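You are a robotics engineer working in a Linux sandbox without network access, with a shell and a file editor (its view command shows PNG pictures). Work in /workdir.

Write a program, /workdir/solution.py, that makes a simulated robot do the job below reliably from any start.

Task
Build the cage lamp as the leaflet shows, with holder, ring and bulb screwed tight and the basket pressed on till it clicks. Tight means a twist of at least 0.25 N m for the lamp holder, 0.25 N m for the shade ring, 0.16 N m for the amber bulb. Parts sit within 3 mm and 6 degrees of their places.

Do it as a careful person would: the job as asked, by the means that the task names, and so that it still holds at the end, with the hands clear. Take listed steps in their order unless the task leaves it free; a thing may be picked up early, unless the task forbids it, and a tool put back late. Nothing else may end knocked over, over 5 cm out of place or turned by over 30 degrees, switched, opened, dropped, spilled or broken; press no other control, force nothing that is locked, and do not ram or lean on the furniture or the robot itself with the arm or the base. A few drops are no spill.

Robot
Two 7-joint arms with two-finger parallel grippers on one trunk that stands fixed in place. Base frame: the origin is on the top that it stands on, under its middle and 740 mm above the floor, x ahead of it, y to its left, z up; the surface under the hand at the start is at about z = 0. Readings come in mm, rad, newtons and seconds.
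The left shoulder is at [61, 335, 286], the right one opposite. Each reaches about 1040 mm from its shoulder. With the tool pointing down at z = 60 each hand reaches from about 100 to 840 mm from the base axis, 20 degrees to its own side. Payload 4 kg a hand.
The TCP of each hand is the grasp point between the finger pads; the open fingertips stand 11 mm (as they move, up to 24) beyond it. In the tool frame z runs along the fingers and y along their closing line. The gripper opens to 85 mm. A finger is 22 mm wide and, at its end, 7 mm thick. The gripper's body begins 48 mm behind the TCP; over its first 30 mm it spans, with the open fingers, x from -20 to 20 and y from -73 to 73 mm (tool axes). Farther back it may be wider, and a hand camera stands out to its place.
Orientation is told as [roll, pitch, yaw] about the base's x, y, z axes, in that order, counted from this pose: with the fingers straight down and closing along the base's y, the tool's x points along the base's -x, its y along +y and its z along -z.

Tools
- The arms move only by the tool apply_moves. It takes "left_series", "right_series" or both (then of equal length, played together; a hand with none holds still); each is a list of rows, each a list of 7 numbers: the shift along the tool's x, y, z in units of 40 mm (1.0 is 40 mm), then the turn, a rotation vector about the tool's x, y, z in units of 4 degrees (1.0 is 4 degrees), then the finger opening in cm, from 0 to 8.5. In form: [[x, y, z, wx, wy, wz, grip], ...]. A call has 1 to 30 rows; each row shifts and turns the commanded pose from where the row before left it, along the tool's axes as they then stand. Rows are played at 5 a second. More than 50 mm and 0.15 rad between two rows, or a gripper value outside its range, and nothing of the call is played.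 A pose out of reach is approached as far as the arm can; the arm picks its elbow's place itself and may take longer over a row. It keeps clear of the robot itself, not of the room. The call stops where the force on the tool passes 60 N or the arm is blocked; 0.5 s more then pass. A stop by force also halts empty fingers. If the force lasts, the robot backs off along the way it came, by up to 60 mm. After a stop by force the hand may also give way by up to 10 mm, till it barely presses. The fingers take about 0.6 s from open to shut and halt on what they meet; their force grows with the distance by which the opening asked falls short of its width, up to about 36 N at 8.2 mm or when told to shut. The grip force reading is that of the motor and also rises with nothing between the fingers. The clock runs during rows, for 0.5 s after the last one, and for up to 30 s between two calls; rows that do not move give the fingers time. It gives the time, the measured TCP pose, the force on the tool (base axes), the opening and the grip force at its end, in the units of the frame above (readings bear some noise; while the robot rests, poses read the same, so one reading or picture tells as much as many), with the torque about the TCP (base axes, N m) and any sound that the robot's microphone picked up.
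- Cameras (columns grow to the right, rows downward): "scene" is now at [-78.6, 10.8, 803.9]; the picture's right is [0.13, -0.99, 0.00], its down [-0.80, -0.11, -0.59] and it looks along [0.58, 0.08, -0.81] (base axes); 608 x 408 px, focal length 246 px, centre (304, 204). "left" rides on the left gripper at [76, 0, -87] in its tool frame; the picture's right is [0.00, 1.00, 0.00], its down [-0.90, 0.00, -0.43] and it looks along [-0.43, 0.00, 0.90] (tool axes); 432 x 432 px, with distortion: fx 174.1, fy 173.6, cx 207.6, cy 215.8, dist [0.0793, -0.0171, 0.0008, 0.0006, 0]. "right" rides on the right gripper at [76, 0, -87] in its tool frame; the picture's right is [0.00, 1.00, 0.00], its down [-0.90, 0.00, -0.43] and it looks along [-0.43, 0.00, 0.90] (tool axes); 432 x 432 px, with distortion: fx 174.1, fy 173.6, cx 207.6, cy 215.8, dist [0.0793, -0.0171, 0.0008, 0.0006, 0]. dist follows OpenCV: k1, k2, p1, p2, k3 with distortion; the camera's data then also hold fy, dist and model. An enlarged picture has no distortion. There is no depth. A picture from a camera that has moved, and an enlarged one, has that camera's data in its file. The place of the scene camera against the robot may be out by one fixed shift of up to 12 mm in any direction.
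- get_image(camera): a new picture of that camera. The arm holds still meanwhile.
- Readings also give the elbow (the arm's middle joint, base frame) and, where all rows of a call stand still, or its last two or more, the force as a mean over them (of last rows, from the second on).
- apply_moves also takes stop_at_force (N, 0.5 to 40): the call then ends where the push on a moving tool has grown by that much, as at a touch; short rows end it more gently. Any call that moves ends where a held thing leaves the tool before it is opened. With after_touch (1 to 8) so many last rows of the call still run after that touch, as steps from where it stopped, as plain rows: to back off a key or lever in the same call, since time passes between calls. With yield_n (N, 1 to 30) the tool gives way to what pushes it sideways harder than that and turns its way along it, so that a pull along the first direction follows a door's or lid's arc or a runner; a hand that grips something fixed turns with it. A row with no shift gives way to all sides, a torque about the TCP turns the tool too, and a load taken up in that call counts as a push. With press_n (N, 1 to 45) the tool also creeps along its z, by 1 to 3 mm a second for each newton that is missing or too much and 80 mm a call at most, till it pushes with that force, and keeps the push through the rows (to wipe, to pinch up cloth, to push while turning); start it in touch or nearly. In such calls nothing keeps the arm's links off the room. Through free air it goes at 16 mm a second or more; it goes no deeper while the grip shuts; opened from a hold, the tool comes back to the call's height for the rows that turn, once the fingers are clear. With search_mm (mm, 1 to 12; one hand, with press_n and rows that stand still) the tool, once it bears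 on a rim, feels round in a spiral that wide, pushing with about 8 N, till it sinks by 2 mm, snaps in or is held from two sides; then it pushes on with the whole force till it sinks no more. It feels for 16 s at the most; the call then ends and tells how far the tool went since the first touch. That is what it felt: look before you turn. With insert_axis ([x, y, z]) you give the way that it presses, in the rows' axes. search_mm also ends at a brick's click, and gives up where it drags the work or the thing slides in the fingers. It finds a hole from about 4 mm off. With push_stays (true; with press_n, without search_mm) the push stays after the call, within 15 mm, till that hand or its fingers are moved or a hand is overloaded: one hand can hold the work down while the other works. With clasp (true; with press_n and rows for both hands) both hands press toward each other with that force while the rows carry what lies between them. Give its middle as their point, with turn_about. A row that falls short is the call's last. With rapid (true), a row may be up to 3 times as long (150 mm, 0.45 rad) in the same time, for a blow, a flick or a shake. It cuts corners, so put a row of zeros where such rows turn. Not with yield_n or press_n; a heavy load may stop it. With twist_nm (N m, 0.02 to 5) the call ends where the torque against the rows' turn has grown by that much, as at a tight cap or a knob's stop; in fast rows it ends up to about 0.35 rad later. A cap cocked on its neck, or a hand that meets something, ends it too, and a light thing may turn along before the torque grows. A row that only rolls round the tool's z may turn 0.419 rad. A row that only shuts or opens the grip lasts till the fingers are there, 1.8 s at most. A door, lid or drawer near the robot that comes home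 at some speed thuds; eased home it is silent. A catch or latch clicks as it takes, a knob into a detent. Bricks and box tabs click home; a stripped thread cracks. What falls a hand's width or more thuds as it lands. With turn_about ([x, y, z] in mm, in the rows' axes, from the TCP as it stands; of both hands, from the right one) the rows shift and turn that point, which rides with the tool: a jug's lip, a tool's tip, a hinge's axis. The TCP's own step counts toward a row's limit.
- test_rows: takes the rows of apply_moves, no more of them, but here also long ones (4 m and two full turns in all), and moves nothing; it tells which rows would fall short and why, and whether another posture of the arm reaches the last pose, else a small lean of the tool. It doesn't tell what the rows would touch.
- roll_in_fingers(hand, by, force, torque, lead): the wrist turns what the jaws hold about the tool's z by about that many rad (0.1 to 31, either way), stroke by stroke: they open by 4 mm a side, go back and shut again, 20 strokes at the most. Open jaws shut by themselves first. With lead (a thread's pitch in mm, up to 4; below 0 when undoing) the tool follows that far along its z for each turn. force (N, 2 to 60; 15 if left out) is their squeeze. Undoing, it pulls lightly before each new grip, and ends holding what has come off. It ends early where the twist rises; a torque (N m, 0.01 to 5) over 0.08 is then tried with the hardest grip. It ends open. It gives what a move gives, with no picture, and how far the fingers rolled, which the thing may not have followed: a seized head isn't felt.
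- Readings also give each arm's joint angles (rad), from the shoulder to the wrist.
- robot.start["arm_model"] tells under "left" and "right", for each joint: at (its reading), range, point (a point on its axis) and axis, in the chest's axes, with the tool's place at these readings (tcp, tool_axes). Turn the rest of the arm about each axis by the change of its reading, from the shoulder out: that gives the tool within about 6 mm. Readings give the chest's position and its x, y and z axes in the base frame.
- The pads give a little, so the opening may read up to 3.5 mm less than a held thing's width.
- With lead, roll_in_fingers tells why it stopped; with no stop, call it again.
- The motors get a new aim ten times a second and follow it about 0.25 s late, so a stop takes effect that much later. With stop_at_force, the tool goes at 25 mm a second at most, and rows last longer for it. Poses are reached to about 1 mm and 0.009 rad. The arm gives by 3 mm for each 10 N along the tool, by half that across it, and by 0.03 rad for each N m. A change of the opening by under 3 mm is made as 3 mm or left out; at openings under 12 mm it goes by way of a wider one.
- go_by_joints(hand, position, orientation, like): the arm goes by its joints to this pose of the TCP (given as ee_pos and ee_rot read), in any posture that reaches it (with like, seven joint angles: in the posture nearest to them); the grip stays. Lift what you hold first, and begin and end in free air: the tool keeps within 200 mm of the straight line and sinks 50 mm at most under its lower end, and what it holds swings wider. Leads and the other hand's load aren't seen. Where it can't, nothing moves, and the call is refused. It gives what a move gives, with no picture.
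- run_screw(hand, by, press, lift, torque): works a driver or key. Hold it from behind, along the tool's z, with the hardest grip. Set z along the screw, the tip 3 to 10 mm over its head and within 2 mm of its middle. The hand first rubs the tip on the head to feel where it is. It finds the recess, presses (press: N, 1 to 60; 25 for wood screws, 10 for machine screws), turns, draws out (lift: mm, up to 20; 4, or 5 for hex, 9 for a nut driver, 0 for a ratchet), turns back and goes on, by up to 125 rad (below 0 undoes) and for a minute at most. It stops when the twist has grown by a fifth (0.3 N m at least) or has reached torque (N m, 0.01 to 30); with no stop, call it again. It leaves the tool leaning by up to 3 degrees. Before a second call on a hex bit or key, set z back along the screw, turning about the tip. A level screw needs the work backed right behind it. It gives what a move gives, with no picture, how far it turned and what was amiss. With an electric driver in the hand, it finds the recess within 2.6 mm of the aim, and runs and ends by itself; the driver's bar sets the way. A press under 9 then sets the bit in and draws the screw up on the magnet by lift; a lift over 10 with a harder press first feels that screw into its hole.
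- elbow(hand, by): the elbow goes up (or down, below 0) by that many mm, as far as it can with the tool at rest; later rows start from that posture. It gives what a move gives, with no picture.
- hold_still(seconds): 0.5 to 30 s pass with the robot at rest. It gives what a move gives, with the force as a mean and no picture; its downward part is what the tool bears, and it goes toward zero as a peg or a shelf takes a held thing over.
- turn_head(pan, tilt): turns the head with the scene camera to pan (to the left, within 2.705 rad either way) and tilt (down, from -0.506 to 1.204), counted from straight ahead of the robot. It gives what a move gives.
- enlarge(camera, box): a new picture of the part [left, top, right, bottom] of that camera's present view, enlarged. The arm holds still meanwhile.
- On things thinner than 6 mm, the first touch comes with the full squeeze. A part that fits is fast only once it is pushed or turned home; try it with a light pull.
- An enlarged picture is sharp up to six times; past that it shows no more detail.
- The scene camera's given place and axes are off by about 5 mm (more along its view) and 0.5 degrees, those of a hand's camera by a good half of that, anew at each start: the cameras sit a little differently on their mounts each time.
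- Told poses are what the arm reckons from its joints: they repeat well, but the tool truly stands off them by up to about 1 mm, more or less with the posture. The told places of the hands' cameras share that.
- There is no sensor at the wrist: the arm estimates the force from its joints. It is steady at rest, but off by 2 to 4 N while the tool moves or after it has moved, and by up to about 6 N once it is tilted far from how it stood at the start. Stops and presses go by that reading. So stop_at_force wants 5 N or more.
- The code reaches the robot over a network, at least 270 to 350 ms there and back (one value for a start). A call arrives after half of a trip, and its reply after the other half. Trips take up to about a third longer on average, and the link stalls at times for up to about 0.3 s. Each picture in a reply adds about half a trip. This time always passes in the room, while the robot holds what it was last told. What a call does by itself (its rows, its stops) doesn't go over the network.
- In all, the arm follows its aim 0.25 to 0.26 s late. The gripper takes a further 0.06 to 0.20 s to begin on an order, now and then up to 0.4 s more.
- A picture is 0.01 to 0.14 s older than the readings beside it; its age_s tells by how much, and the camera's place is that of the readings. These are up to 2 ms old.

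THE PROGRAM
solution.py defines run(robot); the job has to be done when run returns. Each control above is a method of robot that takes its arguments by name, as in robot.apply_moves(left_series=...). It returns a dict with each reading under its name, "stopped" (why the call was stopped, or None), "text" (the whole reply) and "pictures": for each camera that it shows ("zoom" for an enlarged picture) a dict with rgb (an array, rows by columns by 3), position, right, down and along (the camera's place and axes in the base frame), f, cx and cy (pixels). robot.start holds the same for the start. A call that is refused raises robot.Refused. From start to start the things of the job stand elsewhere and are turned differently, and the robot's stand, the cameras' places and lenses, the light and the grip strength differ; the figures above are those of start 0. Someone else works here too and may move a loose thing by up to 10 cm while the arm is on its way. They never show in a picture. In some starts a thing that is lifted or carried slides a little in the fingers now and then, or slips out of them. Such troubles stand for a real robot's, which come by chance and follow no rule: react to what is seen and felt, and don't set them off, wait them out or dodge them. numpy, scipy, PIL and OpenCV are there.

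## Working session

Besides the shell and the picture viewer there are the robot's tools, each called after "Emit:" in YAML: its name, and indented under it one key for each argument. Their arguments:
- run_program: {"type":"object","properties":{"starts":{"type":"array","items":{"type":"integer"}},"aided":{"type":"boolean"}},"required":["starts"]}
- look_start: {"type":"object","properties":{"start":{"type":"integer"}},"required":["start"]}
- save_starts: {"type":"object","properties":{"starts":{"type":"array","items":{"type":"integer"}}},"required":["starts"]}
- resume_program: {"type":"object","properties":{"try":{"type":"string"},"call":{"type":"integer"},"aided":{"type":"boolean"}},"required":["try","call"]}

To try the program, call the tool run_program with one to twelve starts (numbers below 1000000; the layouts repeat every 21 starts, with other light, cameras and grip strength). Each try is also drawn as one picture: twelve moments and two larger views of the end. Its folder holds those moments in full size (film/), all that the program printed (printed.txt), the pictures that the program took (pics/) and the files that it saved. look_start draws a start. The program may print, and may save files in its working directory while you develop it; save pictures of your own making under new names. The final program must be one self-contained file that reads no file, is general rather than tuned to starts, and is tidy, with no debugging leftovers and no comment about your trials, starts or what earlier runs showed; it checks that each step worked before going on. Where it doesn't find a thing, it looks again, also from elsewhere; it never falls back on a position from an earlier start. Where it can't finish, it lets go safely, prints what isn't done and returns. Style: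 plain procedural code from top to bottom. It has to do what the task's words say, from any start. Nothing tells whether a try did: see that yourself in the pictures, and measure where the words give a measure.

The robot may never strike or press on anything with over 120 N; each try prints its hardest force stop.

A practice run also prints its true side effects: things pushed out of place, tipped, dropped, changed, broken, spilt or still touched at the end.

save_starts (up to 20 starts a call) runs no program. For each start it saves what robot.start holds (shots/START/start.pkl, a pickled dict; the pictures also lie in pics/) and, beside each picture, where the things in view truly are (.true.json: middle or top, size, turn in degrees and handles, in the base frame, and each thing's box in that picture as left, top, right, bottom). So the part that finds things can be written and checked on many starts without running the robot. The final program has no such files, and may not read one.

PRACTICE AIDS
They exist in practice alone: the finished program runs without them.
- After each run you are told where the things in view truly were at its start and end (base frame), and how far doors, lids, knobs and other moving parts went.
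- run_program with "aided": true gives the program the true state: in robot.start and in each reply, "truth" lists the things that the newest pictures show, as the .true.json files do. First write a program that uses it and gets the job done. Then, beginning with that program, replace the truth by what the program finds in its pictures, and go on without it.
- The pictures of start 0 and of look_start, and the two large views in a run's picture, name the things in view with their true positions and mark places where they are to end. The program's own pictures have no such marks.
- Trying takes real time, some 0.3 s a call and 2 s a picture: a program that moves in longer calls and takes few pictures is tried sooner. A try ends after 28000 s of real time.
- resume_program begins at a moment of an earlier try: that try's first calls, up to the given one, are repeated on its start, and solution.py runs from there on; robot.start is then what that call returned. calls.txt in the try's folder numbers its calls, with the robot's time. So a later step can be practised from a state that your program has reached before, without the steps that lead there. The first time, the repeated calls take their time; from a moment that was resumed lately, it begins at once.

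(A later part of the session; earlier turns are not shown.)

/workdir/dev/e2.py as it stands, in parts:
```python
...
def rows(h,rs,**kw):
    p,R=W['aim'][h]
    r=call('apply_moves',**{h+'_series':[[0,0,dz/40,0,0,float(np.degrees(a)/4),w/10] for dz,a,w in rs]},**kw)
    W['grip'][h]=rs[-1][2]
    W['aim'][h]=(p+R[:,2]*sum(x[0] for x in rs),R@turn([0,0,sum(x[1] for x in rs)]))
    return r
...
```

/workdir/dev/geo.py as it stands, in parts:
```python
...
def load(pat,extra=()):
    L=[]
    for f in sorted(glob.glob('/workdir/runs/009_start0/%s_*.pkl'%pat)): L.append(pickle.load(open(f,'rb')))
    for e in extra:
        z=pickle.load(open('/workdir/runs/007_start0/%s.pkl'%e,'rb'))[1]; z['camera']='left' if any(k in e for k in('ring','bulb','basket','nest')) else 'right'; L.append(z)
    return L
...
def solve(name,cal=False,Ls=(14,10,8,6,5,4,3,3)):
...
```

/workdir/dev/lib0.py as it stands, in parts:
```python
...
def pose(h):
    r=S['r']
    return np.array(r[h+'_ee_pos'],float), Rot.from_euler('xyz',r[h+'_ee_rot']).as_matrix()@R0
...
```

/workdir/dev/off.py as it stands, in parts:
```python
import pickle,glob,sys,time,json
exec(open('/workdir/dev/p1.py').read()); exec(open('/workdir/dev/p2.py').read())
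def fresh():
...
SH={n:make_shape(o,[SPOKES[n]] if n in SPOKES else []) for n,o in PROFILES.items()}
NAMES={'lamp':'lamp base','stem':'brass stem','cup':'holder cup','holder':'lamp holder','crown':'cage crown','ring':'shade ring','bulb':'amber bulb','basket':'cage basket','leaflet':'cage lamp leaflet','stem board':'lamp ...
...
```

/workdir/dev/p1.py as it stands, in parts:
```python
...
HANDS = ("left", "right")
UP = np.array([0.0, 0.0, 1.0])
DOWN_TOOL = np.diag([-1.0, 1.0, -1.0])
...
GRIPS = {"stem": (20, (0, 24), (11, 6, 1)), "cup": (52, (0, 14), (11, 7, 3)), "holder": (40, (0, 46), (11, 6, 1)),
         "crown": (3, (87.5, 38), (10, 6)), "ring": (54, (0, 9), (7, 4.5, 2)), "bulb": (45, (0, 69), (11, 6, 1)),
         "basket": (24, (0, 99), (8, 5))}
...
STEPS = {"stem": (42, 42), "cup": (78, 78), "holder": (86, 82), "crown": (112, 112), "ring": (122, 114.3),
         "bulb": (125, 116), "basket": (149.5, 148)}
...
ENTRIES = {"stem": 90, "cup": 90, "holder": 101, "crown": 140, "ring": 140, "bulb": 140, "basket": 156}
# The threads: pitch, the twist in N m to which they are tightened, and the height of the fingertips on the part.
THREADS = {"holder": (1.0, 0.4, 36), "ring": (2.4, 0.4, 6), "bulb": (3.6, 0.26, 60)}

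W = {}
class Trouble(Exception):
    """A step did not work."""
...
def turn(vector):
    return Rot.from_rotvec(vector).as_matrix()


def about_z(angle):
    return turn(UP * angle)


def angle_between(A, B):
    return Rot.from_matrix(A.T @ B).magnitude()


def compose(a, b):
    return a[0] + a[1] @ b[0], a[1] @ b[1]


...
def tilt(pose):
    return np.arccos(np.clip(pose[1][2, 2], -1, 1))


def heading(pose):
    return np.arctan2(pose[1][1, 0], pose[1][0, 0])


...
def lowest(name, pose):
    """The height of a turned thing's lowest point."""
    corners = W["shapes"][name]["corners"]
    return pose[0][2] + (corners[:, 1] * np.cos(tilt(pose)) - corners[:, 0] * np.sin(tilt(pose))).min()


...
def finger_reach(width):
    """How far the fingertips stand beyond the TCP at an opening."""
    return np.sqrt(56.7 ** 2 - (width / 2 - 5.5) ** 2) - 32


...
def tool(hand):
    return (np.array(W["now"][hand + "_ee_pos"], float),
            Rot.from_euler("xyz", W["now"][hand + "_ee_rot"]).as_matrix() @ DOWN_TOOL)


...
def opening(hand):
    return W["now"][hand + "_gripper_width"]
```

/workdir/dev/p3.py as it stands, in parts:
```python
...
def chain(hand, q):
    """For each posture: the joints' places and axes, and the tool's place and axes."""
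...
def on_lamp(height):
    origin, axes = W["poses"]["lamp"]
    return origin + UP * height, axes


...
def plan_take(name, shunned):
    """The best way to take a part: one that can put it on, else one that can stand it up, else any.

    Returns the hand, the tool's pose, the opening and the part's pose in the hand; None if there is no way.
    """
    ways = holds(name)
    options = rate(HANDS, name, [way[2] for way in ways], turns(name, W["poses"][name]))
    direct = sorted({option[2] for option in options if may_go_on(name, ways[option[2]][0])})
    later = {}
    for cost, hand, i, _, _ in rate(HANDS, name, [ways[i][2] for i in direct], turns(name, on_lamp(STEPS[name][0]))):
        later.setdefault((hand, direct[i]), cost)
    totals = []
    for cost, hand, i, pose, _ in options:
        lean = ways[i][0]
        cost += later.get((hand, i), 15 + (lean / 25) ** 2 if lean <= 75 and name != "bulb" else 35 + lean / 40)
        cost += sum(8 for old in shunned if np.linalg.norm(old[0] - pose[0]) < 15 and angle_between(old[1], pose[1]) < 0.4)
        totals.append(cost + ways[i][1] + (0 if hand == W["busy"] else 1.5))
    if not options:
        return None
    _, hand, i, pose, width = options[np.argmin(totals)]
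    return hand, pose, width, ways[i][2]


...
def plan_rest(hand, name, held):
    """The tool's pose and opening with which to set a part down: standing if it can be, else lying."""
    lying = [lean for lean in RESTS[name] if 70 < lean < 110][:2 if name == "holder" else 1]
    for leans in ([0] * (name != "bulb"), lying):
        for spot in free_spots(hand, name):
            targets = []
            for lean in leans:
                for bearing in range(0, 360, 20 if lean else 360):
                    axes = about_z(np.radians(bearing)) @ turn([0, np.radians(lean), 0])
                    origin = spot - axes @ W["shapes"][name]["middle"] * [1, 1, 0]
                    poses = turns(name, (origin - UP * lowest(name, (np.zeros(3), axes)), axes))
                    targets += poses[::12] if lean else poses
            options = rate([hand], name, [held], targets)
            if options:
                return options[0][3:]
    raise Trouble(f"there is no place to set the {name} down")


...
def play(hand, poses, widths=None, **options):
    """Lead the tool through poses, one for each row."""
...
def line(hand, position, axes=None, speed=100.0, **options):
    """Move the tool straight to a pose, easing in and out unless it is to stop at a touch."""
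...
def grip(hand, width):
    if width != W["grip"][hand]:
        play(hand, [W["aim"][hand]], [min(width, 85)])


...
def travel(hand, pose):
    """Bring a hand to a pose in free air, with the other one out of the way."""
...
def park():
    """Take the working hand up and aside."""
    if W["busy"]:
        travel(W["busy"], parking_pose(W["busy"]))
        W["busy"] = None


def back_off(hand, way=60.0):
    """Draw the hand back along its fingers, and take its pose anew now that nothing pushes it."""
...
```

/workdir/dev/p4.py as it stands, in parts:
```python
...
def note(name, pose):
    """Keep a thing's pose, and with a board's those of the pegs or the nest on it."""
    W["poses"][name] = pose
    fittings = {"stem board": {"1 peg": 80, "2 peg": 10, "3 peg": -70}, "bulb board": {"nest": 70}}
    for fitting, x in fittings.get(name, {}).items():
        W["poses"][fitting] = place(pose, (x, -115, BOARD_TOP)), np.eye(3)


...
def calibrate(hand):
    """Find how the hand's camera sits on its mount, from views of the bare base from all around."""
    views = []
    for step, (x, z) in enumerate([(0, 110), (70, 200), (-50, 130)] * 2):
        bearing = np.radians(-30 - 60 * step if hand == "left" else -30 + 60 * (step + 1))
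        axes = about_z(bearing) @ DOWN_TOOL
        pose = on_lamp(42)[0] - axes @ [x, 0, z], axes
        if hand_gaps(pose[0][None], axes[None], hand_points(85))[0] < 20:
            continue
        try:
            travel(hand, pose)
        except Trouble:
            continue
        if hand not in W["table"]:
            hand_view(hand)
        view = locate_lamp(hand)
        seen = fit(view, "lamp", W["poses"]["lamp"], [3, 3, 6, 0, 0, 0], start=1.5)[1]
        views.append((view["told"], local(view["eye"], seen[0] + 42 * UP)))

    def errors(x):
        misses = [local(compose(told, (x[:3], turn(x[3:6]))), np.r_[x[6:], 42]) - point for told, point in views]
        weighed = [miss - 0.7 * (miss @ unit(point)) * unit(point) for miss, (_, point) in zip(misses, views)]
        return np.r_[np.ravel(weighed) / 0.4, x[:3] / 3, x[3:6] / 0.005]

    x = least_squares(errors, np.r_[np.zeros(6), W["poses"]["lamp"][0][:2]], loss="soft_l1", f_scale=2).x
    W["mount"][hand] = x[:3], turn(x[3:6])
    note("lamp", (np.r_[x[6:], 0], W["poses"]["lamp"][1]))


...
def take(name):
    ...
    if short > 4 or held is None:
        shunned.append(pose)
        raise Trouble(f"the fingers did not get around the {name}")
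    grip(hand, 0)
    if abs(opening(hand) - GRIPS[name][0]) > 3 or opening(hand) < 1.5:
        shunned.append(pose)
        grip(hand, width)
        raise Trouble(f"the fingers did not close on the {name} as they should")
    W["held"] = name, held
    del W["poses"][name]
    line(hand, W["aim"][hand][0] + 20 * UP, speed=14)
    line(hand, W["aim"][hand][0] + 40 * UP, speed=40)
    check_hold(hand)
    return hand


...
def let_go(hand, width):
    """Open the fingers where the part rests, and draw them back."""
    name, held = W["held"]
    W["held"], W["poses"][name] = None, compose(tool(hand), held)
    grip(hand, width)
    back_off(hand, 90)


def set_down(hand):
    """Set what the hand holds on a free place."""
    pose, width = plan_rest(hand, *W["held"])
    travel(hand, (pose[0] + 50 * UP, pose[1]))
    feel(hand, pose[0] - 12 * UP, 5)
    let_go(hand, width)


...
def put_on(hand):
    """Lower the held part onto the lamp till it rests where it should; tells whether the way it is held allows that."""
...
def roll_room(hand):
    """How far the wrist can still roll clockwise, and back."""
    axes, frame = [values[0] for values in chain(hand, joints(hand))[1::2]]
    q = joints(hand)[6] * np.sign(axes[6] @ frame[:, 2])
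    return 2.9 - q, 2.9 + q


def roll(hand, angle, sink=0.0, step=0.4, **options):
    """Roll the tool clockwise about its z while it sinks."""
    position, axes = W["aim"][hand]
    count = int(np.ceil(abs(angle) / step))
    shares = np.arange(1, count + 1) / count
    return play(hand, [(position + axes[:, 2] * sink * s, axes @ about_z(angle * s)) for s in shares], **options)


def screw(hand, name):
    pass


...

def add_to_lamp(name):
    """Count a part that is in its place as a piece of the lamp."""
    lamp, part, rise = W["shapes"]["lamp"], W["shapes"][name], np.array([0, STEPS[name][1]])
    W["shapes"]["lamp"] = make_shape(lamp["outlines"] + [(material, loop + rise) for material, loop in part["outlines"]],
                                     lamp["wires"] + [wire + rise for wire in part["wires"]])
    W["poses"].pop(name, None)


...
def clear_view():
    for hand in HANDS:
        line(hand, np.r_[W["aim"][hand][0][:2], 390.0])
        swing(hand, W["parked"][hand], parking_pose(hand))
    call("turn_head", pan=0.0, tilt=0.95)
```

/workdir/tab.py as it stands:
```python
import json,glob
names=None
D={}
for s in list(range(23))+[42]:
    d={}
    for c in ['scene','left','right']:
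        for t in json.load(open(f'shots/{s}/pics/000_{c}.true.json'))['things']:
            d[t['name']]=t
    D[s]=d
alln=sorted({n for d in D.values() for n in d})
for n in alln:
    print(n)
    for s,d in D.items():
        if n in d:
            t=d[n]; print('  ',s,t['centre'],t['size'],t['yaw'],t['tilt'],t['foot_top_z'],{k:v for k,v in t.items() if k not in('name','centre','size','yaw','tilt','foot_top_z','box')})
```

```bash
cd /workdir; grep -nE "fwd|step|rest|open|TRUE" runs/014_start0/printed.txt | sed -n 4,62p | cut -c1-190
```

```text
10:   TRUE holder [460.0, 22.0, 115.0] y93 t0 base [460.0, 22.0, 45.0] y-64 t0 crown [461.0, -259.0, 30.0] y84 t0
12:fwd0 t 73.7 [459.6, 22.9, 144.5] yaw 98.9 F [-1.0, 0.9, 6.7] Mz 0.02 w 38.9 36.1  
13:   TRUE holder [460.0, 23.0, 114.0] y156 t0 base [460.0, 23.0, 45.0] y-64 t0 crown [461.0, -259.0, 30.0] y84 t0
15:fwd1 t 87.5 [460.1, 26.0, 143.3] yaw 91.0 F [-0.6, 0.3, 4.6] Mz 0.05 w 37.5 36.3  
16:   TRUE holder [460.0, 24.0, 113.0] y-103 t0 base [460.0, 24.0, 45.0] y-66 t0 crown [461.0, -259.0, 30.0] y84 t0
18:fwd2 t 101.3 [460.2, 24.5, 141.7] yaw 93.6 F [-1.0, -3.2, 6.1] Mz 0.05 w 38.9 35.5  
19:   TRUE holder [460.0, 24.0, 113.0] y2 t0 base [460.0, 24.0, 45.0] y-66 t0 crown [461.0, -259.0, 30.0] y84 t0
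21:fwd3 t 116.1 [460.3, 24.6, 141.5] yaw 92.2 F [1.1, 0.4, 6.2] Mz 0.01 w 38.0 34.3  
22:   TRUE holder [460.0, 24.0, 112.0] y104 t0 base [460.0, 24.0, 45.0] y-66 t0 crown [461.0, -259.0, 30.0] y84 t0
24:fwd4 t 128.0 [460.4, 24.2, 141.9] yaw -71.3 F [-0.8, 0.5, 0.3] Mz -0.19 w 38.4 35.6 stopped in row 5 (right hand): the torque grew by the amount asked; the commanded pose is now the measu
25:   TRUE holder [460.0, 24.0, 112.0] y40 t0 base [460.0, 24.0, 45.0] y-66 t0
26: rest t 129.7 [460.3, 24.2, 141.8] yaw -71.3 F [1.4, 0.8, -0.3] Mz -0.13 w 38.4 36.1  
27:  step t 130.9 [460.3, 24.1, 141.8] yaw -75.0 F [-0.3, -0.3, 1.2] Mz -0.08 w 38.4 35.6  
28:  step t 132.1 [460.2, 24.0, 141.8] yaw -79.2 F [0.6, 1.0, 0.5] Mz -0.04 w 38.4 35.6  
29:  step t 133.3 [460.0, 23.7, 141.9] yaw -83.0 F [-0.2, -0.3, -0.5] Mz -0.05 w 38.4 35.8  
30:   TRUE holder [460.0, 24.0, 112.0] y28 t0 base [460.0, 24.0, 45.0] y-66 t0 crown [461.0, -259.0, 30.0] y84 t0
31:  step t 134.9 [459.9, 23.6, 141.8] yaw -87.0 F [0.0, -2.1, 0.6] Mz 0.06 w 38.4 35.9  
32:  step t 136.2 [459.8, 23.5, 141.8] yaw -91.2 F [-0.3, -1.7, -1.2] Mz 0.02 w 38.4 35.7  
33:  step t 137.4 [459.8, 23.6, 141.8] yaw -95.0 F [-2.7, -1.3, -0.3] Mz -0.01 w 38.4 35.8  
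34:   TRUE holder [460.0, 24.0, 112.0] y16 t0 base [460.0, 24.0, 45.0] y-66 t0 crown [461.0, -259.0, 30.0] y84 t0
35: open t 139.0 [460.1, 23.8, 141.8] yaw -95.0 F [-0.4, -1.3, -0.3] Mz 0.0 w 48.8 0.1  
36: open t 140.4 [460.1, 23.8, 141.9] yaw -95.0 F [-0.4, -1.4, -0.5] Mz -0.01 w 48.8 0.0  
37:   TRUE holder [460.0, 24.0, 112.0] y16 t0 base [460.0, 24.0, 45.0] y-66 t0 crown [461.0, -259.0, 30.0] y84 t0
39:fwd5 t 153.6 [459.9, 23.7, 140.4] yaw 97.5 F [-0.4, -0.3, 0.4] Mz 0.0 w 37.5 35.4 stopped in row 15 (right hand): the torque grew by the amount asked; the commanded pose is now the measur
40:   TRUE holder [460.0, 24.0, 111.0] y82 t0 base [460.0, 24.0, 45.0] y-66 t0
41: rest t 155.4 [459.9, 23.7, 140.4] yaw 97.8 F [-0.9, -0.9, 1.1] Mz -0.01 w 37.5 36.1  
42:  step t 156.6 [459.4, 23.7, 140.5] yaw 94.2 F [1.0, -1.7, 0.7] Mz 0.1 w 37.5 35.3  
43:  step t 157.8 [459.6, 24.2, 140.5] yaw 90.4 F [-1.0, 0.7, -1.4] Mz 0.34 w 37.5 35.6  
44:  step t 159.0 [459.7, 24.1, 140.3] yaw 86.6 F [1.8, 1.5, -1.3] Mz 0.27 w 37.5 35.6  
45:   TRUE holder [459.0, 24.0, 111.0] y71 t0 base [459.0, 24.0, 45.0] y-69 t0 crown [461.0, -259.0, 30.0] y84 t0
46:  step t 160.8 [459.7, 24.5, 140.3] yaw 82.2 F [-4.7, -0.2, 1.2] Mz -0.03 w 37.5 35.6  
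47:  step t 162.2 [460.6, 23.6, 140.3] yaw 78.4 F [1.3, -0.4, -0.4] Mz 0.16 w 37.5 35.4  
48:  step t 163.4 [459.9, 24.1, 140.3] yaw 74.5 F [-0.2, -1.1, 0.2] Mz 0.43 w 37.5 35.4  
49:   TRUE holder [460.0, 25.0, 111.0] y60 t0 base [460.0, 25.0, 45.0] y-77 t0 crown [461.0, -259.0, 30.0] y84 t0
50:  step t 165.0 [460.3, 23.6, 140.3] yaw 70.6 F [0.9, 1.5, 0.1] Mz 0.41 w 37.5 35.9  
51:  step t 166.2 [460.3, 23.8, 140.5] yaw 66.4 F [0.8, 1.6, 1.0] Mz 0.19 w 37.5 36.0  
52:  step t 167.3 [459.6, 24.2, 140.4] yaw 62.7 F [1.5, 1.0, -0.7] Mz 0.47 w 37.5 35.8  
53:   TRUE holder [460.0, 24.0, 111.0] y49 t0 base [460.0, 24.0, 45.0] y-86 t0 crown [461.0, -259.0, 30.0] y84 t0
54:  step t 168.9 [460.2, 24.2, 140.3] yaw 58.2 F [1.4, 1.8, -0.5] Mz 0.11 w 38.0 35.8  
55:  step t 170.1 [460.3, 23.9, 140.2] yaw 54.4 F [1.2, 1.1, 0.6] Mz 0.14 w 38.0 36.0  
56:  step t 171.3 [460.6, 24.4, 140.2] yaw 50.1 F [-1.6, 1.8, -0.1] Mz 0.17 w 38.0 36.0  
57:   TRUE holder [461.0, 25.0, 111.0] y37 t0 base [461.0, 25.0, 45.0] y-97 t0 crown [461.0, -259.0, 30.0] y84 t0
58: open t 173.0 [460.0, 23.2, 140.2] yaw 50.0 F [0.5, -0.1, -0.9] Mz 0.07 w 49.2 0.1  
59: open t 174.3 [460.0, 23.3, 140.2] yaw 50.0 F [0.5, 0.0, -0.8] Mz 0.06 w 49.2 0.1  
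60:   TRUE holder [461.0, 25.0, 111.0] y37 t0 base [461.0, 25.0, 45.0] y-97 t0 crown [461.0, -259.0, 30.0] y84 t0
62:   TRUE base [461.0, 25.0, 45.0] y-97 t0
64:   TRUE crown [461.0, 25.0, 133.0] y84 t0 holder [461.0, 25.0, 111.0] y37 t0
66:   TRUE base [461.0, 25.0, 45.0] y-97 t0
68:   TRUE ring [461.0, 25.0, 129.0] y116 t0
69:   TRUE ring [461.0, 25.0, 129.0] y116 t0 base [461.0, 25.0, 45.0] y-97 t0 crown [462.0, 25.0, 133.0] y84 t0
71:fwd0 t 252.5 [461.3, 24.5, 146.0] yaw 3.7 F [-3.6, 0.1, 3.5] Mz 0.04 w 52.4 33.0  
72:   TRUE ring [461.0, 25.0, 127.0] y168 t0 base [461.0, 25.0, 45.0] y-97 t0 crown [462.0, 25.0, 133.0] y84 t0
74:fwd1 t 266.2 [460.4, 24.6, 145.0] yaw 16.0 F [-5.8, 4.9, 4.5] Mz 0.09 w 53.1 35.3  
75:   TRUE ring [461.0, 25.0, 125.0] y-82 t0 base [461.0, 25.0, 45.0] y-97 t0 crown [462.0, 25.0, 133.0] y84 t0
77:fwd2 t 279.3 [461.3, 23.9, 144.9] yaw 147.4 F [-1.2, 1.2, -1.1] Mz 0.09 w 53.1 35.8 stopped in row 7 (left hand): the torque grew by the amount asked; the commanded pose is now the measur
78:   TRUE ring [461.0, 25.0, 124.0] y156 t0 base [461.0, 25.0, 45.0] y-97 t0
79: rest t 281.1 [461.3, 23.9, 144.9] yaw 147.4 F [-1.4, 1.2, -1.1] Mz 0.1 w 53.1 35.4  
80:  step t 282.3 [461.3, 23.9, 144.9] yaw 143.4 F [0.8, 0.6, -1.4] Mz 0.07 w 53.1 35.5  
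81:  step t 283.4 [461.2, 23.9, 144.9] yaw 139.3 F [0.0, -0.4, -3.1] Mz 0.06 w 53.1 35.0  
```

```bash
cd /workdir; python3 - <<'EOF'
import re
s=open('dev/p4.py').read()
s=s.replace('''    views = []
    for step, (x, z) in enumerate([(0, 110), (70, 200), (-50, 130)] * 2):
        bearing = np.radians(-30 - 60 * step if hand == "left" else -30 + 60 * (step + 1))
        axes = about_z(bearing) @ DOWN_TOOL
''','''    views, out = [], on_lamp(0)[0] - W["arm"][hand]["point"][1]
    for step, (x, z) in enumerate([(0, 110), (70, 200), (-50, 130)] * 2):
        axes = about_z(np.arctan2(out[1], out[0]) + np.radians(30 + 60 * step)) @ DOWN_TOOL
''')
s=s.replace('''    W["held"] = name, held
    del W["poses"][name]
''','''    W["held"], W["taken from"] = (name, held), (pose, width)
    del W["poses"][name]
''')
s=s.replace('''    pose, width = plan_rest(hand, *W["held"])
''','''    pose, width = plan_rest(hand, *W["held"]) or W["taken from"]
''')
a=s.index('def screw(hand, name):'); b=s.index('def add_to_lamp')
s=s[:a]+'''def twist(hand, angle):
    """Roll a little and come to rest; returns the torque with which the work then holds against the hand."""
    position, axes = W["aim"][hand]
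    return play(hand, [(position, axes @ about_z(angle))] * 3)[hand + "_moment"][2]


def tighten(hand, name):
    """Press the lamp onto the top and turn the part on in small steps; tells whether it became tight."""
    wanted, felt = THREADS[name][1], []
    line(hand, W["aim"][hand][0] - 10 * UP, speed=15)
    while len(felt) < 4 or (max(felt[-2:]) > 0.1 and len(felt) < 16):
        felt.append(twist(hand, 0.05))
        if min(felt[-2:]) > wanted * 0.8 and felt[-1] > wanted:
            return True
    return False


def screw(hand, name):
    """Turn a part that rests on its thread home, stroke by stroke, and tighten it."""
    width, (pitch, _, tips) = GRIPS[name][0], THREADS[name]
    axes = min((about_z(a) @ DOWN_TOOL for a in np.arange(0, 6.28, 0.2)),
               key=lambda axes: angle_between(axes, tool(hand)[1]))
    above = on_lamp(tips + finger_reach(width) + 70)[0], axes
    grip(hand, width + 20)
    travel(hand, above)
    locate_lamp(hand)
    position = on_lamp(tips + finger_reach(width))[0]
    line(hand, position + 30 * UP)
    feel(hand, position)
    if tool(hand)[0][2] > position[2] + 2:
        raise Trouble(f"the fingers did not get around the {name} on the lamp")
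    for _ in range(16):
        grip(hand, width + 10)
        roll(hand, -roll_room(hand)[1])
        grip(hand, 0)
        if abs(opening(hand) - width) > 4:
            raise Trouble(f"the fingers did not close on the {name} on the lamp")
        line(hand, position - 3 * UP)
        angle = min(roll_room(hand)[0] - 0.8, 5.4)
        tight = roll(hand, angle, pitch * angle / 2 / np.pi, 0.19, twist_nm=0.15)["stopped"] and tighten(hand, name)
        grip(hand, width + 10)
        line(hand, position, about_z(heading(compose(tool(hand), (UP * 0, DOWN_TOOL)))) @ DOWN_TOOL)
        if tight:
            return back_off(hand, 90)
    raise Trouble(f"the {name} turns without getting tight")


def press_home(hand):
    """Press the basket down till it clicks."""
    position, axes = W["aim"][hand]
    for depth in range(4, 32, 3):
        reply = play(hand, [(position - depth * UP, axes)])
        if "snap" in reply.get("heard", "") or "click" in reply.get("heard", ""):
            return line(hand, position - 2 * UP)
        if reply["stopped"] or reply[hand + "_wrist_force"][2] > 38:
            break
    line(hand, position)
    raise Trouble("the basket did not click")


'''+s[b:]
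s+='''

def build(name):
    """Take a part and put it on; if it cannot go on as it is held, set it down better and take it again."""
    for _ in range(5):
        hand = take(name)
        if put_on(hand):
            break
        set_down(hand)
    else:
        raise Trouble(f"the {name} could not be turned the right way up")
    if name == "basket":
        press_home(hand)
    let_go(hand, W["release"])
    return hand


def get_clear():
    """Set down what is held, or else open the fingers, and draw back."""
    hand = W["busy"]
    if hand:
        W["aim"][hand] = tool(hand)
        if W["held"]:
            line(hand, W["aim"][hand][0] + 50 * UP, speed=25)
            set_down(hand)
        else:
            grip(hand, min(max(opening(hand) + 10, W["grip"][hand]), 85))
            back_off(hand, 90)


def mount(name):
    """Bring a part to its place on the lamp, trying again when something goes wrong."""
    for _ in range(6):
        try:
            hand = build(name)
            see_on_lamp(hand, name, STEPS[name][0])
            if name in THREADS:
                screw(hand, name)
                see_on_lamp(hand, name, STEPS[name][1])
            return add_to_lamp(name)
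        except Trouble as trouble:
            print(f"Trying again, as {trouble}.")
            get_clear()
    raise Trouble(f"the {name} could not be mounted")


def run(robot):
    begin(robot)
    left = list(STEPS)
    try:
        clear_view()
        survey_table()
        for hand in HANDS:
            calibrate(hand)
        while left:
            mount(left[0])
            left.pop(0)
        park()
        print("The lamp is built.")
    except Trouble as trouble:
        print(f"Stopped, as {trouble}. Not mounted: {', '.join(left) or 'nothing'}.")
'''
open('dev/p4.py','w').write(s)
s=open('dev/p3.py').read()
s=s.replace('''    raise Trouble(f"there is no place to set the {name} down")
''','''    return None
''')
open('dev/p3.py','w').write(s)
EOF
cat > dev/mock.py <<'EOF'
# kinematic dry run of the planner on the 21 layouts
exec(open('/workdir/dev/off.py').read()); exec(open('/workdir/dev/p3.py').read()); exec(open('/workdir/dev/p4.py').read())
def truth(s):
    d={}
    for c in ['scene','left','right']:
        for t in json.load(open(f'/workdir/shots/{s}/pics/000_{c}.true.json'))['things']: d[t['name']]=t
    return d
class Rb:
    class Refused(Exception): pass
    def __init__(self,s):
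        self.start=pickle.load(open(f'/workdir/shots/{s}/start.pkl','rb')); self.now={k:v for k,v in self.start.items() if k not in('pictures',)}; self.now['stopped']=None; self.t=0; self.cmd={}
    def setq(self,h,q):
        _,_,p,R=chain(h,q); self.now=dict(self.now); n=self.now; n[h+'_joint angles']=q; n[h+'_ee_pos']=p[0]; n[h+'_ee_rot']=Rot.from_matrix(R[0]@DOWN_TOOL).as_euler('xyz'); self.cmd[h]=(p[0],R[0])
    def ik(self,h,P,Rt,q):
        lo,hi=W['arm'][h]['range'].T
        for it in range(12):
            pts,axs,p,R=chain(h,q)
            e=np.r_[(P-p[0])/300,Rot.from_matrix(Rt@R[0].T).as_rotvec()]
            if np.linalg.norm(e)<1e-4: break
            J=np.c_[np.cross(axs[0],p[0]-pts[0])/300,axs[0]].T
            q=np.clip(q+J.T@np.linalg.solve(J@J.T+5e-4*np.eye(6),e),lo,hi)
        if np.linalg.norm(e)>0.01: print('   SHORT',h,np.round(e,3),q.round(2))
        return q
    def go_by_joints(self,hand,position,orientation,like):
        q=self.ik(hand,np.array(position),Rot.from_euler('xyz',orientation).as_matrix()@DOWN_TOOL,np.array(like))
        self.t+=np.abs(q-self.now[hand+'_joint angles']).max()/0.33+1; self.setq(hand,q); return self.now
    def turn_head(self,**k): return self.now
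    def apply_moves(self,**k):
        h='left' if 'left_series' in k else 'right'; rows=np.array(k[h+'_series']); assert 1<=len(rows)<=30
        p,R=self.cmd.get(h) or tool(h); q=np.array(self.now[h+'_joint angles'])
        for r in rows:
            assert np.linalg.norm(r[:3])*40<=50 and (np.linalg.norm(r[3:6])*4<=8.59 or (np.abs(r[3:5]).max()<1e-6 and abs(r[5])*4<24)),r
            assert 0<=r[6]<=8.5
            p=p+R@r[:3]*40; R=R@turn(np.radians(r[3:6]*4)); q=self.ik(h,p,R,q)
        self.setq(h,q); self.t+=len(rows)*.2+.9
        self.now[h+'_gripper_width']=max(rows[-1,6]*10,GRIPS[W['cur']][0]-.5 if 'cur' in W else 0)
        self.now[h+'_moment']=[0,0,.5]; self.now['heard']='snap'; self.now['stopped']='x' if 'twist_nm' in k else None
        return self.now
def true_pose(name,t,sign=1):
    c=np.array(t['centre'],float); y=np.radians(t['yaw'] or 0)
    if name=='lamp': return c*[1,1,0],about_z(y)
    if name=='leaflet' or 'board' in name: return None
    if t['tilt']<3: ax=about_z(y)
    else: ax=about_z(y+sign*np.pi/2)@turn([0,np.radians(t['tilt']),0])
    o=c-ax@SH[name]['middle']
    lo=lowest(name,(o,ax)); 
    if t['tilt']<3 or lo<0: o[2]+=(9 if lo>5 else 0)-lo
    return o,ax
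def survey_table():
    T=W['T']
    note('lamp',true_pose('lamp',T[NAMES['lamp']]))
    for n in ('leaflet','stem board','bulb board'):
        t=T[NAMES[n]]; note(n,(np.array(t['centre'])*[1,1,0.],about_z(np.radians(t['yaw']%180))))
    for n in STEPS:
        if NAMES[n] in T: note(n,true_pose(n,T[NAMES[n]],W['sign']))
        else: print('not in truth',n)
def locate(hand,name): return True
def locate_lamp(hand): return None
def with_spokes(v,n,p): return p
def see_in_hand(hand,name,held): return held
def see_on_lamp(hand,name,h): return 1,on_lamp(h)
def hand_view(*a): return None
def calibrate(h): pass
def seek(n): raise SystemExit('seek '+n)
def feel(hand,position,force=7):
    if W['held']:
        name,held=W['held']; pose=compose((position,W['aim'][hand][1]),held)
        if np.linalg.norm(pose[0][:2]-W['poses']['lamp'][0][:2])<10: position=position+UP*max(0,STEPS[name][0]-pose[0][2])
        else: position=position+UP*12
    line(hand,position,speed=25,stop_at_force=7); return True
_take=take
def take(name):
    W['cur']=name; t0=time.process_time(); h=_take(name); n,held=W['held']
    out.append('%s:%s%d(w%d,%.0fs)'%(name,h[0],round(np.degrees(np.arccos(np.clip(-held[1][2,2],-1,1)))),W['taken from'][1]-GRIPS[name][0],time.process_time()-t0)); return h
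_sd=set_down
def set_down(h):
    n=W['held'][0]; _sd(h); p=W['poses'][n]; out.append('-> %s t%d'%(p[0].round().astype(int).tolist(),np.degrees(tilt(p))))
_begin=begin
def dry(s,sign=1):
    global out,begin
    out=[]; W.clear(); r=Rb(s)
    def begin(robot): _begin(robot); W['T']=truth(s); W['sign']=sign
    t0=time.time(); run(r); print(s,sign,'sim %d cpu %d'%(r.t,time.time()-t0),' '.join(out),flush=True)
if __name__=='__main__':
    for a in sys.argv[1:]: dry(abs(int(a)),-1 if a[0]=='-' else 1)
EOF
time python3 dev/mock.py 0 1; python3 tab.py | grep -A22 -E "^(cage lamp leaflet|lamp stem board)" | cut -c1-110
```

```text
Trying again, as the left hand has no free way.
Trying again, as the left hand has no free way.
Trying again, as the left hand has no free way.
Trying again, as the left hand has no free way.
Trying again, as the left hand has no free way.
Trying again, as the left hand has no free way.
Stopped, as the ring could not be mounted. Not mounted: ring, bulb, basket.
0 1 sim 318 cpu 32 stem:r0(w20,9s) cup:r0(w20,6s) holder:r0(w20,8s) crown:r0(w20,1s) ring:l0(w20,4s) ring:l0(w20,5s) ring:l0(w20,4s) ring:l0(w20,5s) ring:l0(w20,5s) ring:l0(w20,5s)
Trying again, as the left hand has no free way.
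Trying again, as the left hand has no free way.
Trying again, as the left hand has no free way.
Trying again, as the left hand has no free way.
Trying again, as the left hand has no free way.
Trying again, as the left hand has no free way.
Stopped, as the ring could not be mounted. Not mounted: ring, bulb, basket.
1 1 sim 330 cpu 29 stem:r0(w20,8s) cup:r0(w20,5s) holder:r0(w20,3s) crown:r0(w20,1s) ring:l0(w20,4s) ring:l0(w20,4s) ring:l0(w20,5s) ring:l0(w20,4s) ring:l0(w20,4s) ring:l0(w20,4s)
cage lamp leaflet
   0 [188.0, 27.0, 133.0] [420.0, 193.0, 265.0] 93.0 0 [0.0, 265.0] {}
   1 [190.0, 3.0, 133.0] [420.0, 193.0, 265.0] 91.0 0 [0.0, 265.0] {}
   2 [197.0, 16.0, 133.0] [420.0, 193.0, 265.0] 88.0 0 [0.0, 265.0] {}
   3 [191.0, 0.0, 133.0] [420.0, 193.0, 265.0] 94.0 0 [0.0, 265.0] {}
   4 [194.0, 36.0, 133.0] [420.0, 193.0, 265.0] 90.0 0 [0.0, 265.0] {}
   5 [288.0, 233.0, 133.0] [420.0, 193.0, 265.0] 51.0 0 [0.0, 265.0] {}
   6 [197.0, -47.0, 133.0] [420.0, 193.0, 265.0] 93.0 0 [0.0, 265.0] {}
   7 [280.0, 208.0, 133.0] [420.0, 193.0, 265.0] 45.0 0 [0.0, 265.0] {}
   8 [190.0, -9.0, 133.0] [420.0, 193.0, 265.0] 88.0 0 [0.0, 265.0] {}
   9 [203.0, -4.0, 133.0] [420.0, 193.0, 265.0] 90.0 0 [0.0, 265.0] {}
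   10 [295.0, 234.0, 133.0] [420.0, 193.0, 265.0] 49.0 0 [0.0, 265.0] {}
   11 [186.0, -42.0, 133.0] [420.0, 193.0, 265.0] 92.0 0 [0.0, 265.0] {}
   12 [259.0, 204.0, 133.0] [420.0, 193.0, 265.0] 52.0 0 [0.0, 265.0] {}
   13 [203.0, 31.0, 133.0] [420.0, 193.0, 265.0] 91.0 0 [0.0, 265.0] {}
   14 [200.0, 59.0, 133.0] [420.0, 193.0, 265.0] 93.0 0 [0.0, 265.0] {}
   15 [188.0, -21.0, 133.0] [420.0, 193.0, 265.0] 88.0 0 [0.0, 265.0] {}
   16 [279.0, -225.0, 133.0] [420.0, 193.0, 265.0] 129.0 0 [0.0, 265.0] {}
   17 [282.0, -210.0, 133.0] [420.0, 193.0, 265.0] 133.0 0 [0.0, 265.0] {}
   18 [201.0, 38.0, 133.0] [420.0, 193.0, 265.0] 84.0 0 [0.0, 265.0] {}
   19 [189.0, 1.0, 133.0] [420.0, 193.0, 265.0] 89.0 0 [0.0, 265.0] {}
   20 [292.0, 283.0, 133.0] [420.0, 193.0, 265.0] 50.0 0 [0.0, 265.0] {}
   21 [188.0, 27.0, 133.0] [420.0, 193.0, 265.0] 93.0 0 [0.0, 265.0] {}
--
lamp stem board
   0 [498.0, -242.0, 11.0] [240.0, 320.0, 21.0] 93.0 0 [0.0, 21.0] {}
   1 [510.0, -230.0, 11.0] [240.0, 320.0, 21.0] 90.0 0 [0.0, 21.0] {}
   2 [510.0, -230.0, 11.0] [240.0, 320.0, 21.0] 90.0 0 [0.0, 21.0] {}
   3 [497.0, -259.0, 11.0] [240.0, 320.0, 21.0] 94.0 0 [0.0, 21.0] {}
   4 [505.0, -241.0, 11.0] [240.0, 320.0, 21.0] 87.0 0 [0.0, 21.0] {}
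   5 [351.0, -171.0, 11.0] [240.0, 320.0, 21.0] 39.0 0 [0.0, 21.0] {}
   6 [511.0, -228.0, 11.0] [240.0, 320.0, 21.0] 90.0 0 [0.0, 21.0] {}
   7 [320.0, -181.0, 11.0] [240.0, 320.0, 21.0] 42.0 0 [0.0, 21.0] {}
   8 [506.0, -273.0, 11.0] [240.0, 320.0, 21.0] 81.0 0 [0.0, 21.0] {}
   9 [509.0, -275.0, 11.0] [240.0, 320.0, 21.0] 100.0 0 [0.0, 21.0] {}
   10 [313.0, -177.0, 11.0] [240.0, 320.0, 21.0] 46.0 0 [0.0, 21.0] {}
   11 [496.0, -245.0, 11.0] [240.0, 320.0, 21.0] 98.0 0 [0.0, 21.0] {}
   12 [339.0, -170.0, 11.0] [240.0, 320.0, 21.0] 45.0 0 [0.0, 21.0] {}
   13 [502.0, -230.0, 11.0] [240.0, 320.0, 21.0] 85.0 0 [0.0, 21.0] {}
   14 [516.0, -245.0, 11.0] [240.0, 320.0, 21.0] 97.0 0 [0.0, 21.0] {}
   15 [510.0, -328.0, 11.0] [240.0, 320.0, 21.0] 90.0 0 [0.0, 21.0] {}
   16 [686.0, -194.0, 11.0] [240.0, 320.0, 21.0] 141.0 0 [0.0, 21.0] {}
   17 [690.0, -186.0, 11.0] [240.0, 320.0, 21.0] 150.0 0 [0.0, 21.0] {}
   18 [500.0, -378.0, 11.0] [240.0, 320.0, 21.0] 91.0 0 [0.0, 21.0] {}
   19 [498.0, -357.0, 11.0] [240.0, 320.0, 21.0] 88.0 0 [0.0, 21.0] {}
   20 [269.0, -170.0, 11.0] [240.0, 320.0, 21.0] 45.0 0 [0.0, 21.0] {}
   21 [498.0, -242.0, 11.0] [240.0, 320.0, 21.0] 93.0 0 [0.0, 21.0] {}
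real	1m3.546s
user	1m37.753s
sys	0m0.811s
```

```bash
cd /workdir; python3 - <<'EOF'
s=open('dev/p1.py').read()
s=s.replace('''and the height of the fingertips on the part.
THREADS = {"holder": (1.0, 0.4, 36), "ring": (2.4, 0.4, 6), "bulb": (3.6, 0.26, 60)}''','''and the height of the fingertips meanwhile.
THREADS = {"holder": (1.0, 0.4, 122), "ring": (2.4, 0.4, 122), "bulb": (3.6, 0.26, 178)}''')
open('dev/p1.py','w').write(s)
EOF
export OMP_NUM_THREADS=1 OPENBLAS_NUM_THREADS=1; (python3 dev/mock.py 0 1 2 3 4 5 6 7 8 9 10 > /tmp/a.txt 2>&1 &) ; timeout 560 python3 dev/mock.py 11 12 13 14 15 16 17 18 19 20 > /tmp/b.txt 2>&1; sleep 15; cat /tmp/a.txt /tmp/b.txt | cut -c1-330
```

```text
The lamp is built.
0 1 sim 307 cpu 21 stem:r0(w20,5s) cup:r0(w20,3s) holder:r0(w20,5s) crown:r0(w20,1s) ring:l0(w20,2s) bulb:l75(w20,2s) basket:l0(w20,1s)
The lamp is built.
1 1 sim 311 cpu 18 stem:r0(w20,4s) cup:r0(w20,3s) holder:r0(w20,3s) crown:r0(w20,0s) ring:l0(w20,2s) bulb:l45(w20,4s) basket:l0(w20,0s)
The lamp is built.
2 1 sim 337 cpu 23 stem:r0(w20,5s) cup:r0(w20,4s) holder:r45(w20,1s) -> [490, -160, 9] t0 holder:r0(w20,5s) crown:r0(w20,1s) ring:l0(w20,2s) bulb:l45(w20,4s) basket:l0(w20,0s)
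The lamp is built.
3 1 sim 307 cpu 19 stem:r0(w20,4s) cup:r0(w20,3s) holder:r0(w20,4s) crown:r0(w20,0s) ring:l0(w20,2s) bulb:l75(w20,3s) basket:l0(w20,1s)
The lamp is built.
4 1 sim 335 cpu 25 stem:r45(w20,2s) -> [390, -80, 0] t0 stem:r0(w20,5s) cup:r0(w20,4s) holder:r0(w20,5s) crown:r0(w20,0s) ring:l0(w20,3s) bulb:l60(w20,4s) basket:l0(w20,0s)
Trying again, as the ring could not be turned the right way up.
Trying again, as the ring could not be turned the right way up.
Trying again, as the ring could not be turned the right way up.
Trying again, as the ring could not be turned the right way up.
Trying again, as the ring could not be turned the right way up.
Trying again, as the ring could not be turned the right way up.
Stopped, as the ring could not be mounted. Not mounted: ring, bulb, basket.
5 1 sim 766 cpu 62 stem:r0(w20,5s) cup:r0(w20,4s) holder:r0(w20,4s) crown:r0(w20,0s) ring:r30(w20,1s) -> [725, 29, 8] t16 ring:r30(w20,1s) -> [725, 29, 8] t16 ring:r30(w20,1s) -> [725, 29, 8] t16 ring:r30(w20,1s) -> [725, 29, 8] t16 ring:r30(w20,1s) -> [725, 29, 8] t16 ring:r30(w20,1s) -> [725, 29, 8] t16 ring:r30(w20,2s) -> [72
Trying again, as the stem could not be turned the right way up.
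Trying again, as the stem could not be turned the right way up.
Trying again, as the stem could not be turned the right way up.
Trying again, as the stem could not be turned the right way up.
Trying again, as the stem could not be turned the right way up.
Trying again, as the stem could not be turned the right way up.
Stopped, as the stem could not be mounted. Not mounted: stem, cup, holder, crown, ring, bulb, basket.
6 1 sim 645 cpu 127 stem:r45(w20,2s) -> [190, 300, 0] t0 stem:r15(w20,4s) -> [190, 300, 0] t0 stem:r15(w20,4s) -> [190, 300, 0] t0 stem:r15(w20,4s) -> [190, 300, 0] t0 stem:r15(w20,4s) -> [190, 300, 0] t0 stem:r15(w20,4s) -> [190, 300, 0] t0 stem:r15(w20,4s) -> [190, 300, 0] t0 stem:r15(w20,4s) -> [190, 300, 0] t0 stem:r15(w20,4
Trying again, as the ring could not be turned the right way up.
Trying again, as the ring could not be turned the right way up.
Trying again, as the ring could not be turned the right way up.
Trying again, as the ring could not be turned the right way up.
Trying again, as the ring could not be turned the right way up.
Trying again, as the ring could not be turned the right way up.
Stopped, as the ring could not be mounted. Not mounted: ring, bulb, basket.
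7 1 sim 804 cpu 65 stem:r45(w20,2s) -> [530, -140, 0] t0 stem:r0(w20,5s) cup:r0(w20,3s) holder:r0(w20,4s) crown:r0(w20,1s) ring:r30(w20,1s) -> [707, 26, 7] t15 ring:r30(w20,1s) -> [707, 26, 7] t15 ring:r30(w20,1s) -> [707, 26, 7] t15 ring:r30(w20,1s) -> [707, 26, 7] t15 ring:r30(w20,1s) -> [707, 26, 7] t15 ring:r30(w20,1s) -> [7
The lamp is built.
8 1 sim 307 cpu 21 stem:r0(w20,5s) cup:r0(w20,3s) holder:r0(w20,5s) crown:r0(w20,1s) ring:l0(w20,2s) bulb:l75(w20,3s) basket:l0(w20,0s)
The lamp is built.
9 1 sim 311 cpu 19 stem:r0(w20,5s) cup:r0(w20,3s) holder:r0(w20,4s) crown:r0(w20,0s) ring:l0(w20,2s) bulb:l75(w20,3s) basket:l0(w20,0s)
The lamp is built.
11 1 sim 315 cpu 21 stem:r0(w20,6s) cup:r0(w20,4s) holder:r0(w20,5s) crown:r0(w20,1s) ring:l0(w20,2s) bulb:l75(w20,3s) basket:l0(w20,0s)
Trying again, as the ring could not be turned the right way up.
Trying again, as the ring could not be turned the right way up.
Trying again, as the ring could not be turned the right way up.
Trying again, as the ring could not be turned the right way up.
Trying again, as the ring could not be turned the right way up.
Trying again, as the ring could not be turned the right way up.
Stopped, as the ring could not be mounted. Not mounted: ring, bulb, basket.
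12 1 sim 773 cpu 80 stem:r0(w20,5s) cup:r0(w20,3s) holder:r0(w20,4s) crown:r0(w20,0s) ring:r15(w20,2s) -> [730, 34, 9] t0 ring:r15(w20,2s) -> [730, 34, 9] t0 ring:r15(w20,2s) -> [730, 34, 9] t0 ring:r15(w20,2s) -> [730, 34, 9] t0 ring:r15(w20,2s) -> [730, 34, 9] t0 ring:r15(w20,2s) -> [730, 34, 9] t0 ring:r15(w20,2s) -> [730, 34
The lamp is built.
13 1 sim 361 cpu 27 stem:r60(w10,2s) -> [361, 36, 10] t89 stem:r45(w20,2s) -> [370, 20, 0] t0 stem:r0(w20,4s) cup:r0(w20,4s) holder:r0(w20,5s) crown:r0(w20,0s) ring:l0(w20,3s) bulb:l60(w20,4s) basket:l0(w20,1s)
The lamp is built.
14 1 sim 333 cpu 22 stem:r0(w20,5s) cup:r0(w20,2s) holder:r0(w20,5s) crown:r0(w20,1s) ring:r15(w10,2s) -> [490, -200, 9] t0 ring:r0(w20,3s) bulb:r75(w20,2s) basket:l0(w20,0s)
The lamp is built.
15 1 sim 335 cpu 20 stem:r0(w20,5s) cup:r0(w20,2s) holder:r0(w20,4s) crown:r0(w20,0s) ring:r0(w20,2s) bulb:r135(w20,2s) -> [461, -409, 32] t89 bulb:r60(w20,3s) basket:l0(w20,1s)
The lamp is built.
16 1 sim 355 cpu 22 stem:r0(w20,5s) cup:r0(w20,3s) holder:r30(w20,3s) -> [130, 80, 0] t0 holder:r0(w20,4s) crown:r0(w20,1s) ring:r0(w20,2s) bulb:r90(w20,3s) basket:r0(w20,0s)
Trying again, as the holder could not be turned the right way up.
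Trying again, as the holder could not be turned the right way up.
Trying again, as the holder could not be turned the right way up.
Trying again, as the holder could not be turned the right way up.
Trying again, as the holder could not be turned the right way up.
Trying again, as the holder could not be turned the right way up.
Stopped, as the holder could not be mounted. Not mounted: holder, crown, ring, bulb, basket.
17 1 sim 725 cpu 127 stem:r45(w20,2s) -> [550, -360, 0] t0 stem:r0(w20,4s) cup:r0(w20,4s) holder:r30(w20,4s) -> [130, 340, 0] t0 holder:r30(w20,3s) -> [130, 340, 0] t0 holder:r30(w20,4s) -> [130, 340, 0] t0 holder:r30(w20,4s) -> [130, 340, 0] t0 holder:r30(w20,4s) -> [130, 340, 0] t0 holder:r30(w20,4s) -> [130, 340, 0] t0 holder
Trying again, as the basket could not be turned the right way up.
Trying again, as the basket could not be turned the right way up.
Trying again, as the basket could not be turned the right way up.
Trying again, as the basket could not be turned the right way up.
Trying again, as the basket could not be turned the right way up.
Trying again, as the basket could not be turned the right way up.
Stopped, as the basket could not be mounted. Not mounted: basket.
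18 1 sim 887 cpu 32 stem:r0(w20,6s) cup:r0(w20,4s) holder:r0(w20,4s) crown:r0(w20,0s) ring:r0(w20,2s) bulb:r90(w10,1s) basket:r15(w20,0s) -> [460, 279, 9] t0 basket:r15(w20,0s) -> [460, 279, 9] t0 basket:r15(w20,0s) -> [460, 279, 9] t0 basket:r15(w20,0s) -> [460, 279, 9] t0 basket:r15(w20,0s) -> [460, 279, 9] t0 basket:r15(w20,0
Trying again, as the right hand has no free way.
Trying again, as the right hand has no free way.
Trying again, as the right hand has no free way.
   SHORT right [-0.016 -0.009 -0.    -0.009  0.016 -0.   ] [ 0.46  0.66 -0.15  0.42  0.11  2.04  1.19]
   SHORT right [-0.046 -0.027 -0.003 -0.026  0.045 -0.   ] [ 0.47  0.68 -0.15  0.37  0.11  2.04  1.2 ]
Trying again, as the right hand has no free way.
   SHORT right [-0.031 -0.018 -0.003 -0.018  0.03   0.   ] [ 0.47  0.69 -0.14  0.32  0.1   2.04  1.2 ]
   SHORT right [-0.194 -0.11  -0.024 -0.097  0.181 -0.003] [ 0.5   0.81 -0.12  0.03  0.11  2.04  1.23]
   SHORT right [-0.032 -0.029  0.033 -0.033  0.078 -0.006] [ 0.5   0.81 -0.08  0.03  0.08  2.04  1.23]
   SHORT right [-0.275 -0.163  1.062  0.126 -0.208 -0.015] [ 0.52 -0.27 -0.04  2.47  0.05  0.97  1.24]
   SHORT right [-0.358 -0.015  1.117 -0.018 -0.287  0.219] [ 0.62 -0.15  0.25  2.13 -0.05  1.25  1.59]
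   SHORT right [ 1.059  0.56   1.066 -0.068  0.344  0.028] [0.49 0.51 0.42 1.05 0.25 1.52 1.48]
   SHORT right [ 1.038  0.596  0.786 -0.21  -0.313 -0.251] [ 0.85  0.29  0.18  0.78 -0.35  1.93  1.06]
Trying again, as the right hand has no free way.
   SHORT right [-0.029 -0.031 -0.009 -0.032  0.026  0.01 ] [ 0.79  0.34  0.16  0.57 -0.39  2.04  1.02]
   SHORT right [-0.108 -0.123 -0.059 -0.133  0.097  0.04 ] [ 0.73  0.41  0.08  0.37 -0.39  2.04  0.96]
   SHORT right [-0.251 -0.316 -0.039 -0.278  0.079  0.124] [ 0.67  0.58  0.03  0.03 -0.48  2.04  0.81]
   SHORT right [-0.265 -0.305 -0.009 -0.272  0.108  0.128] [ 0.65  0.72  0.01  0.03 -0.53  2.04  0.72]
   SHORT right [-0.398 -0.452  0.402 -0.175 -0.228  0.279] [ 0.66  0.38  0.09  0.37 -0.49  2.04  0.94]
Trying again, as the right hand has no free way.
   SHORT right [-0.02  -0.022 -0.013 -0.024  0.017  0.009] [ 0.64  0.4   0.07  0.32 -0.49  2.04  0.92]
   SHORT right [-0.111 -0.131 -0.088 -0.156  0.078  0.051] [ 0.6   0.51  0.03  0.03 -0.54  2.04  0.82]
   SHORT right [-0.216 -0.241  0.157 -0.124 -0.118  0.128] [ 0.58  0.58  0.04  0.03 -0.6   2.04  0.73]
   SHORT right [-0.118 -0.135 -0.032 -0.197  0.048  0.114] [ 0.47  0.84  0.01  0.03 -0.8   2.04  0.48]
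   SHORT right [-0.543 -0.275  0.724 -0.116 -0.903  0.505] [ 0.45  0.58  0.17  0.03 -0.91  2.04  0.52]
   SHORT right [ 1.509  0.886  3.118 -0.019  0.035 -0.997] [-0.92 -2.2   3.05  2.53  2.67  2.04  0.89]
   SHORT right [1.334 2.401 2.099 1.92  0.412 1.737] [ 2.55 -1.28 -2.8   2.53  3.05  2.04 -3.05]
Stopped, as the holder could not be mounted. Not mounted: holder, crown, ring, bulb, basket.
19 1 sim 95 cpu 14 stem:r0(w20,5s) cup:r0(w20,4s)
The lamp is built.
20 1 sim 364 cpu 24 stem:l15(w20,3s) -> [350, -140, 9] t0 stem:l0(w20,5s) cup:l0(w20,4s) holder:l60(w20,1s) -> [610, 120, 9] t0 holder:l0(w20,4s) crown:l0(w20,0s) ring:l0(w20,2s) bulb:l75(w20,2s) basket:l0(w20,0s)
```

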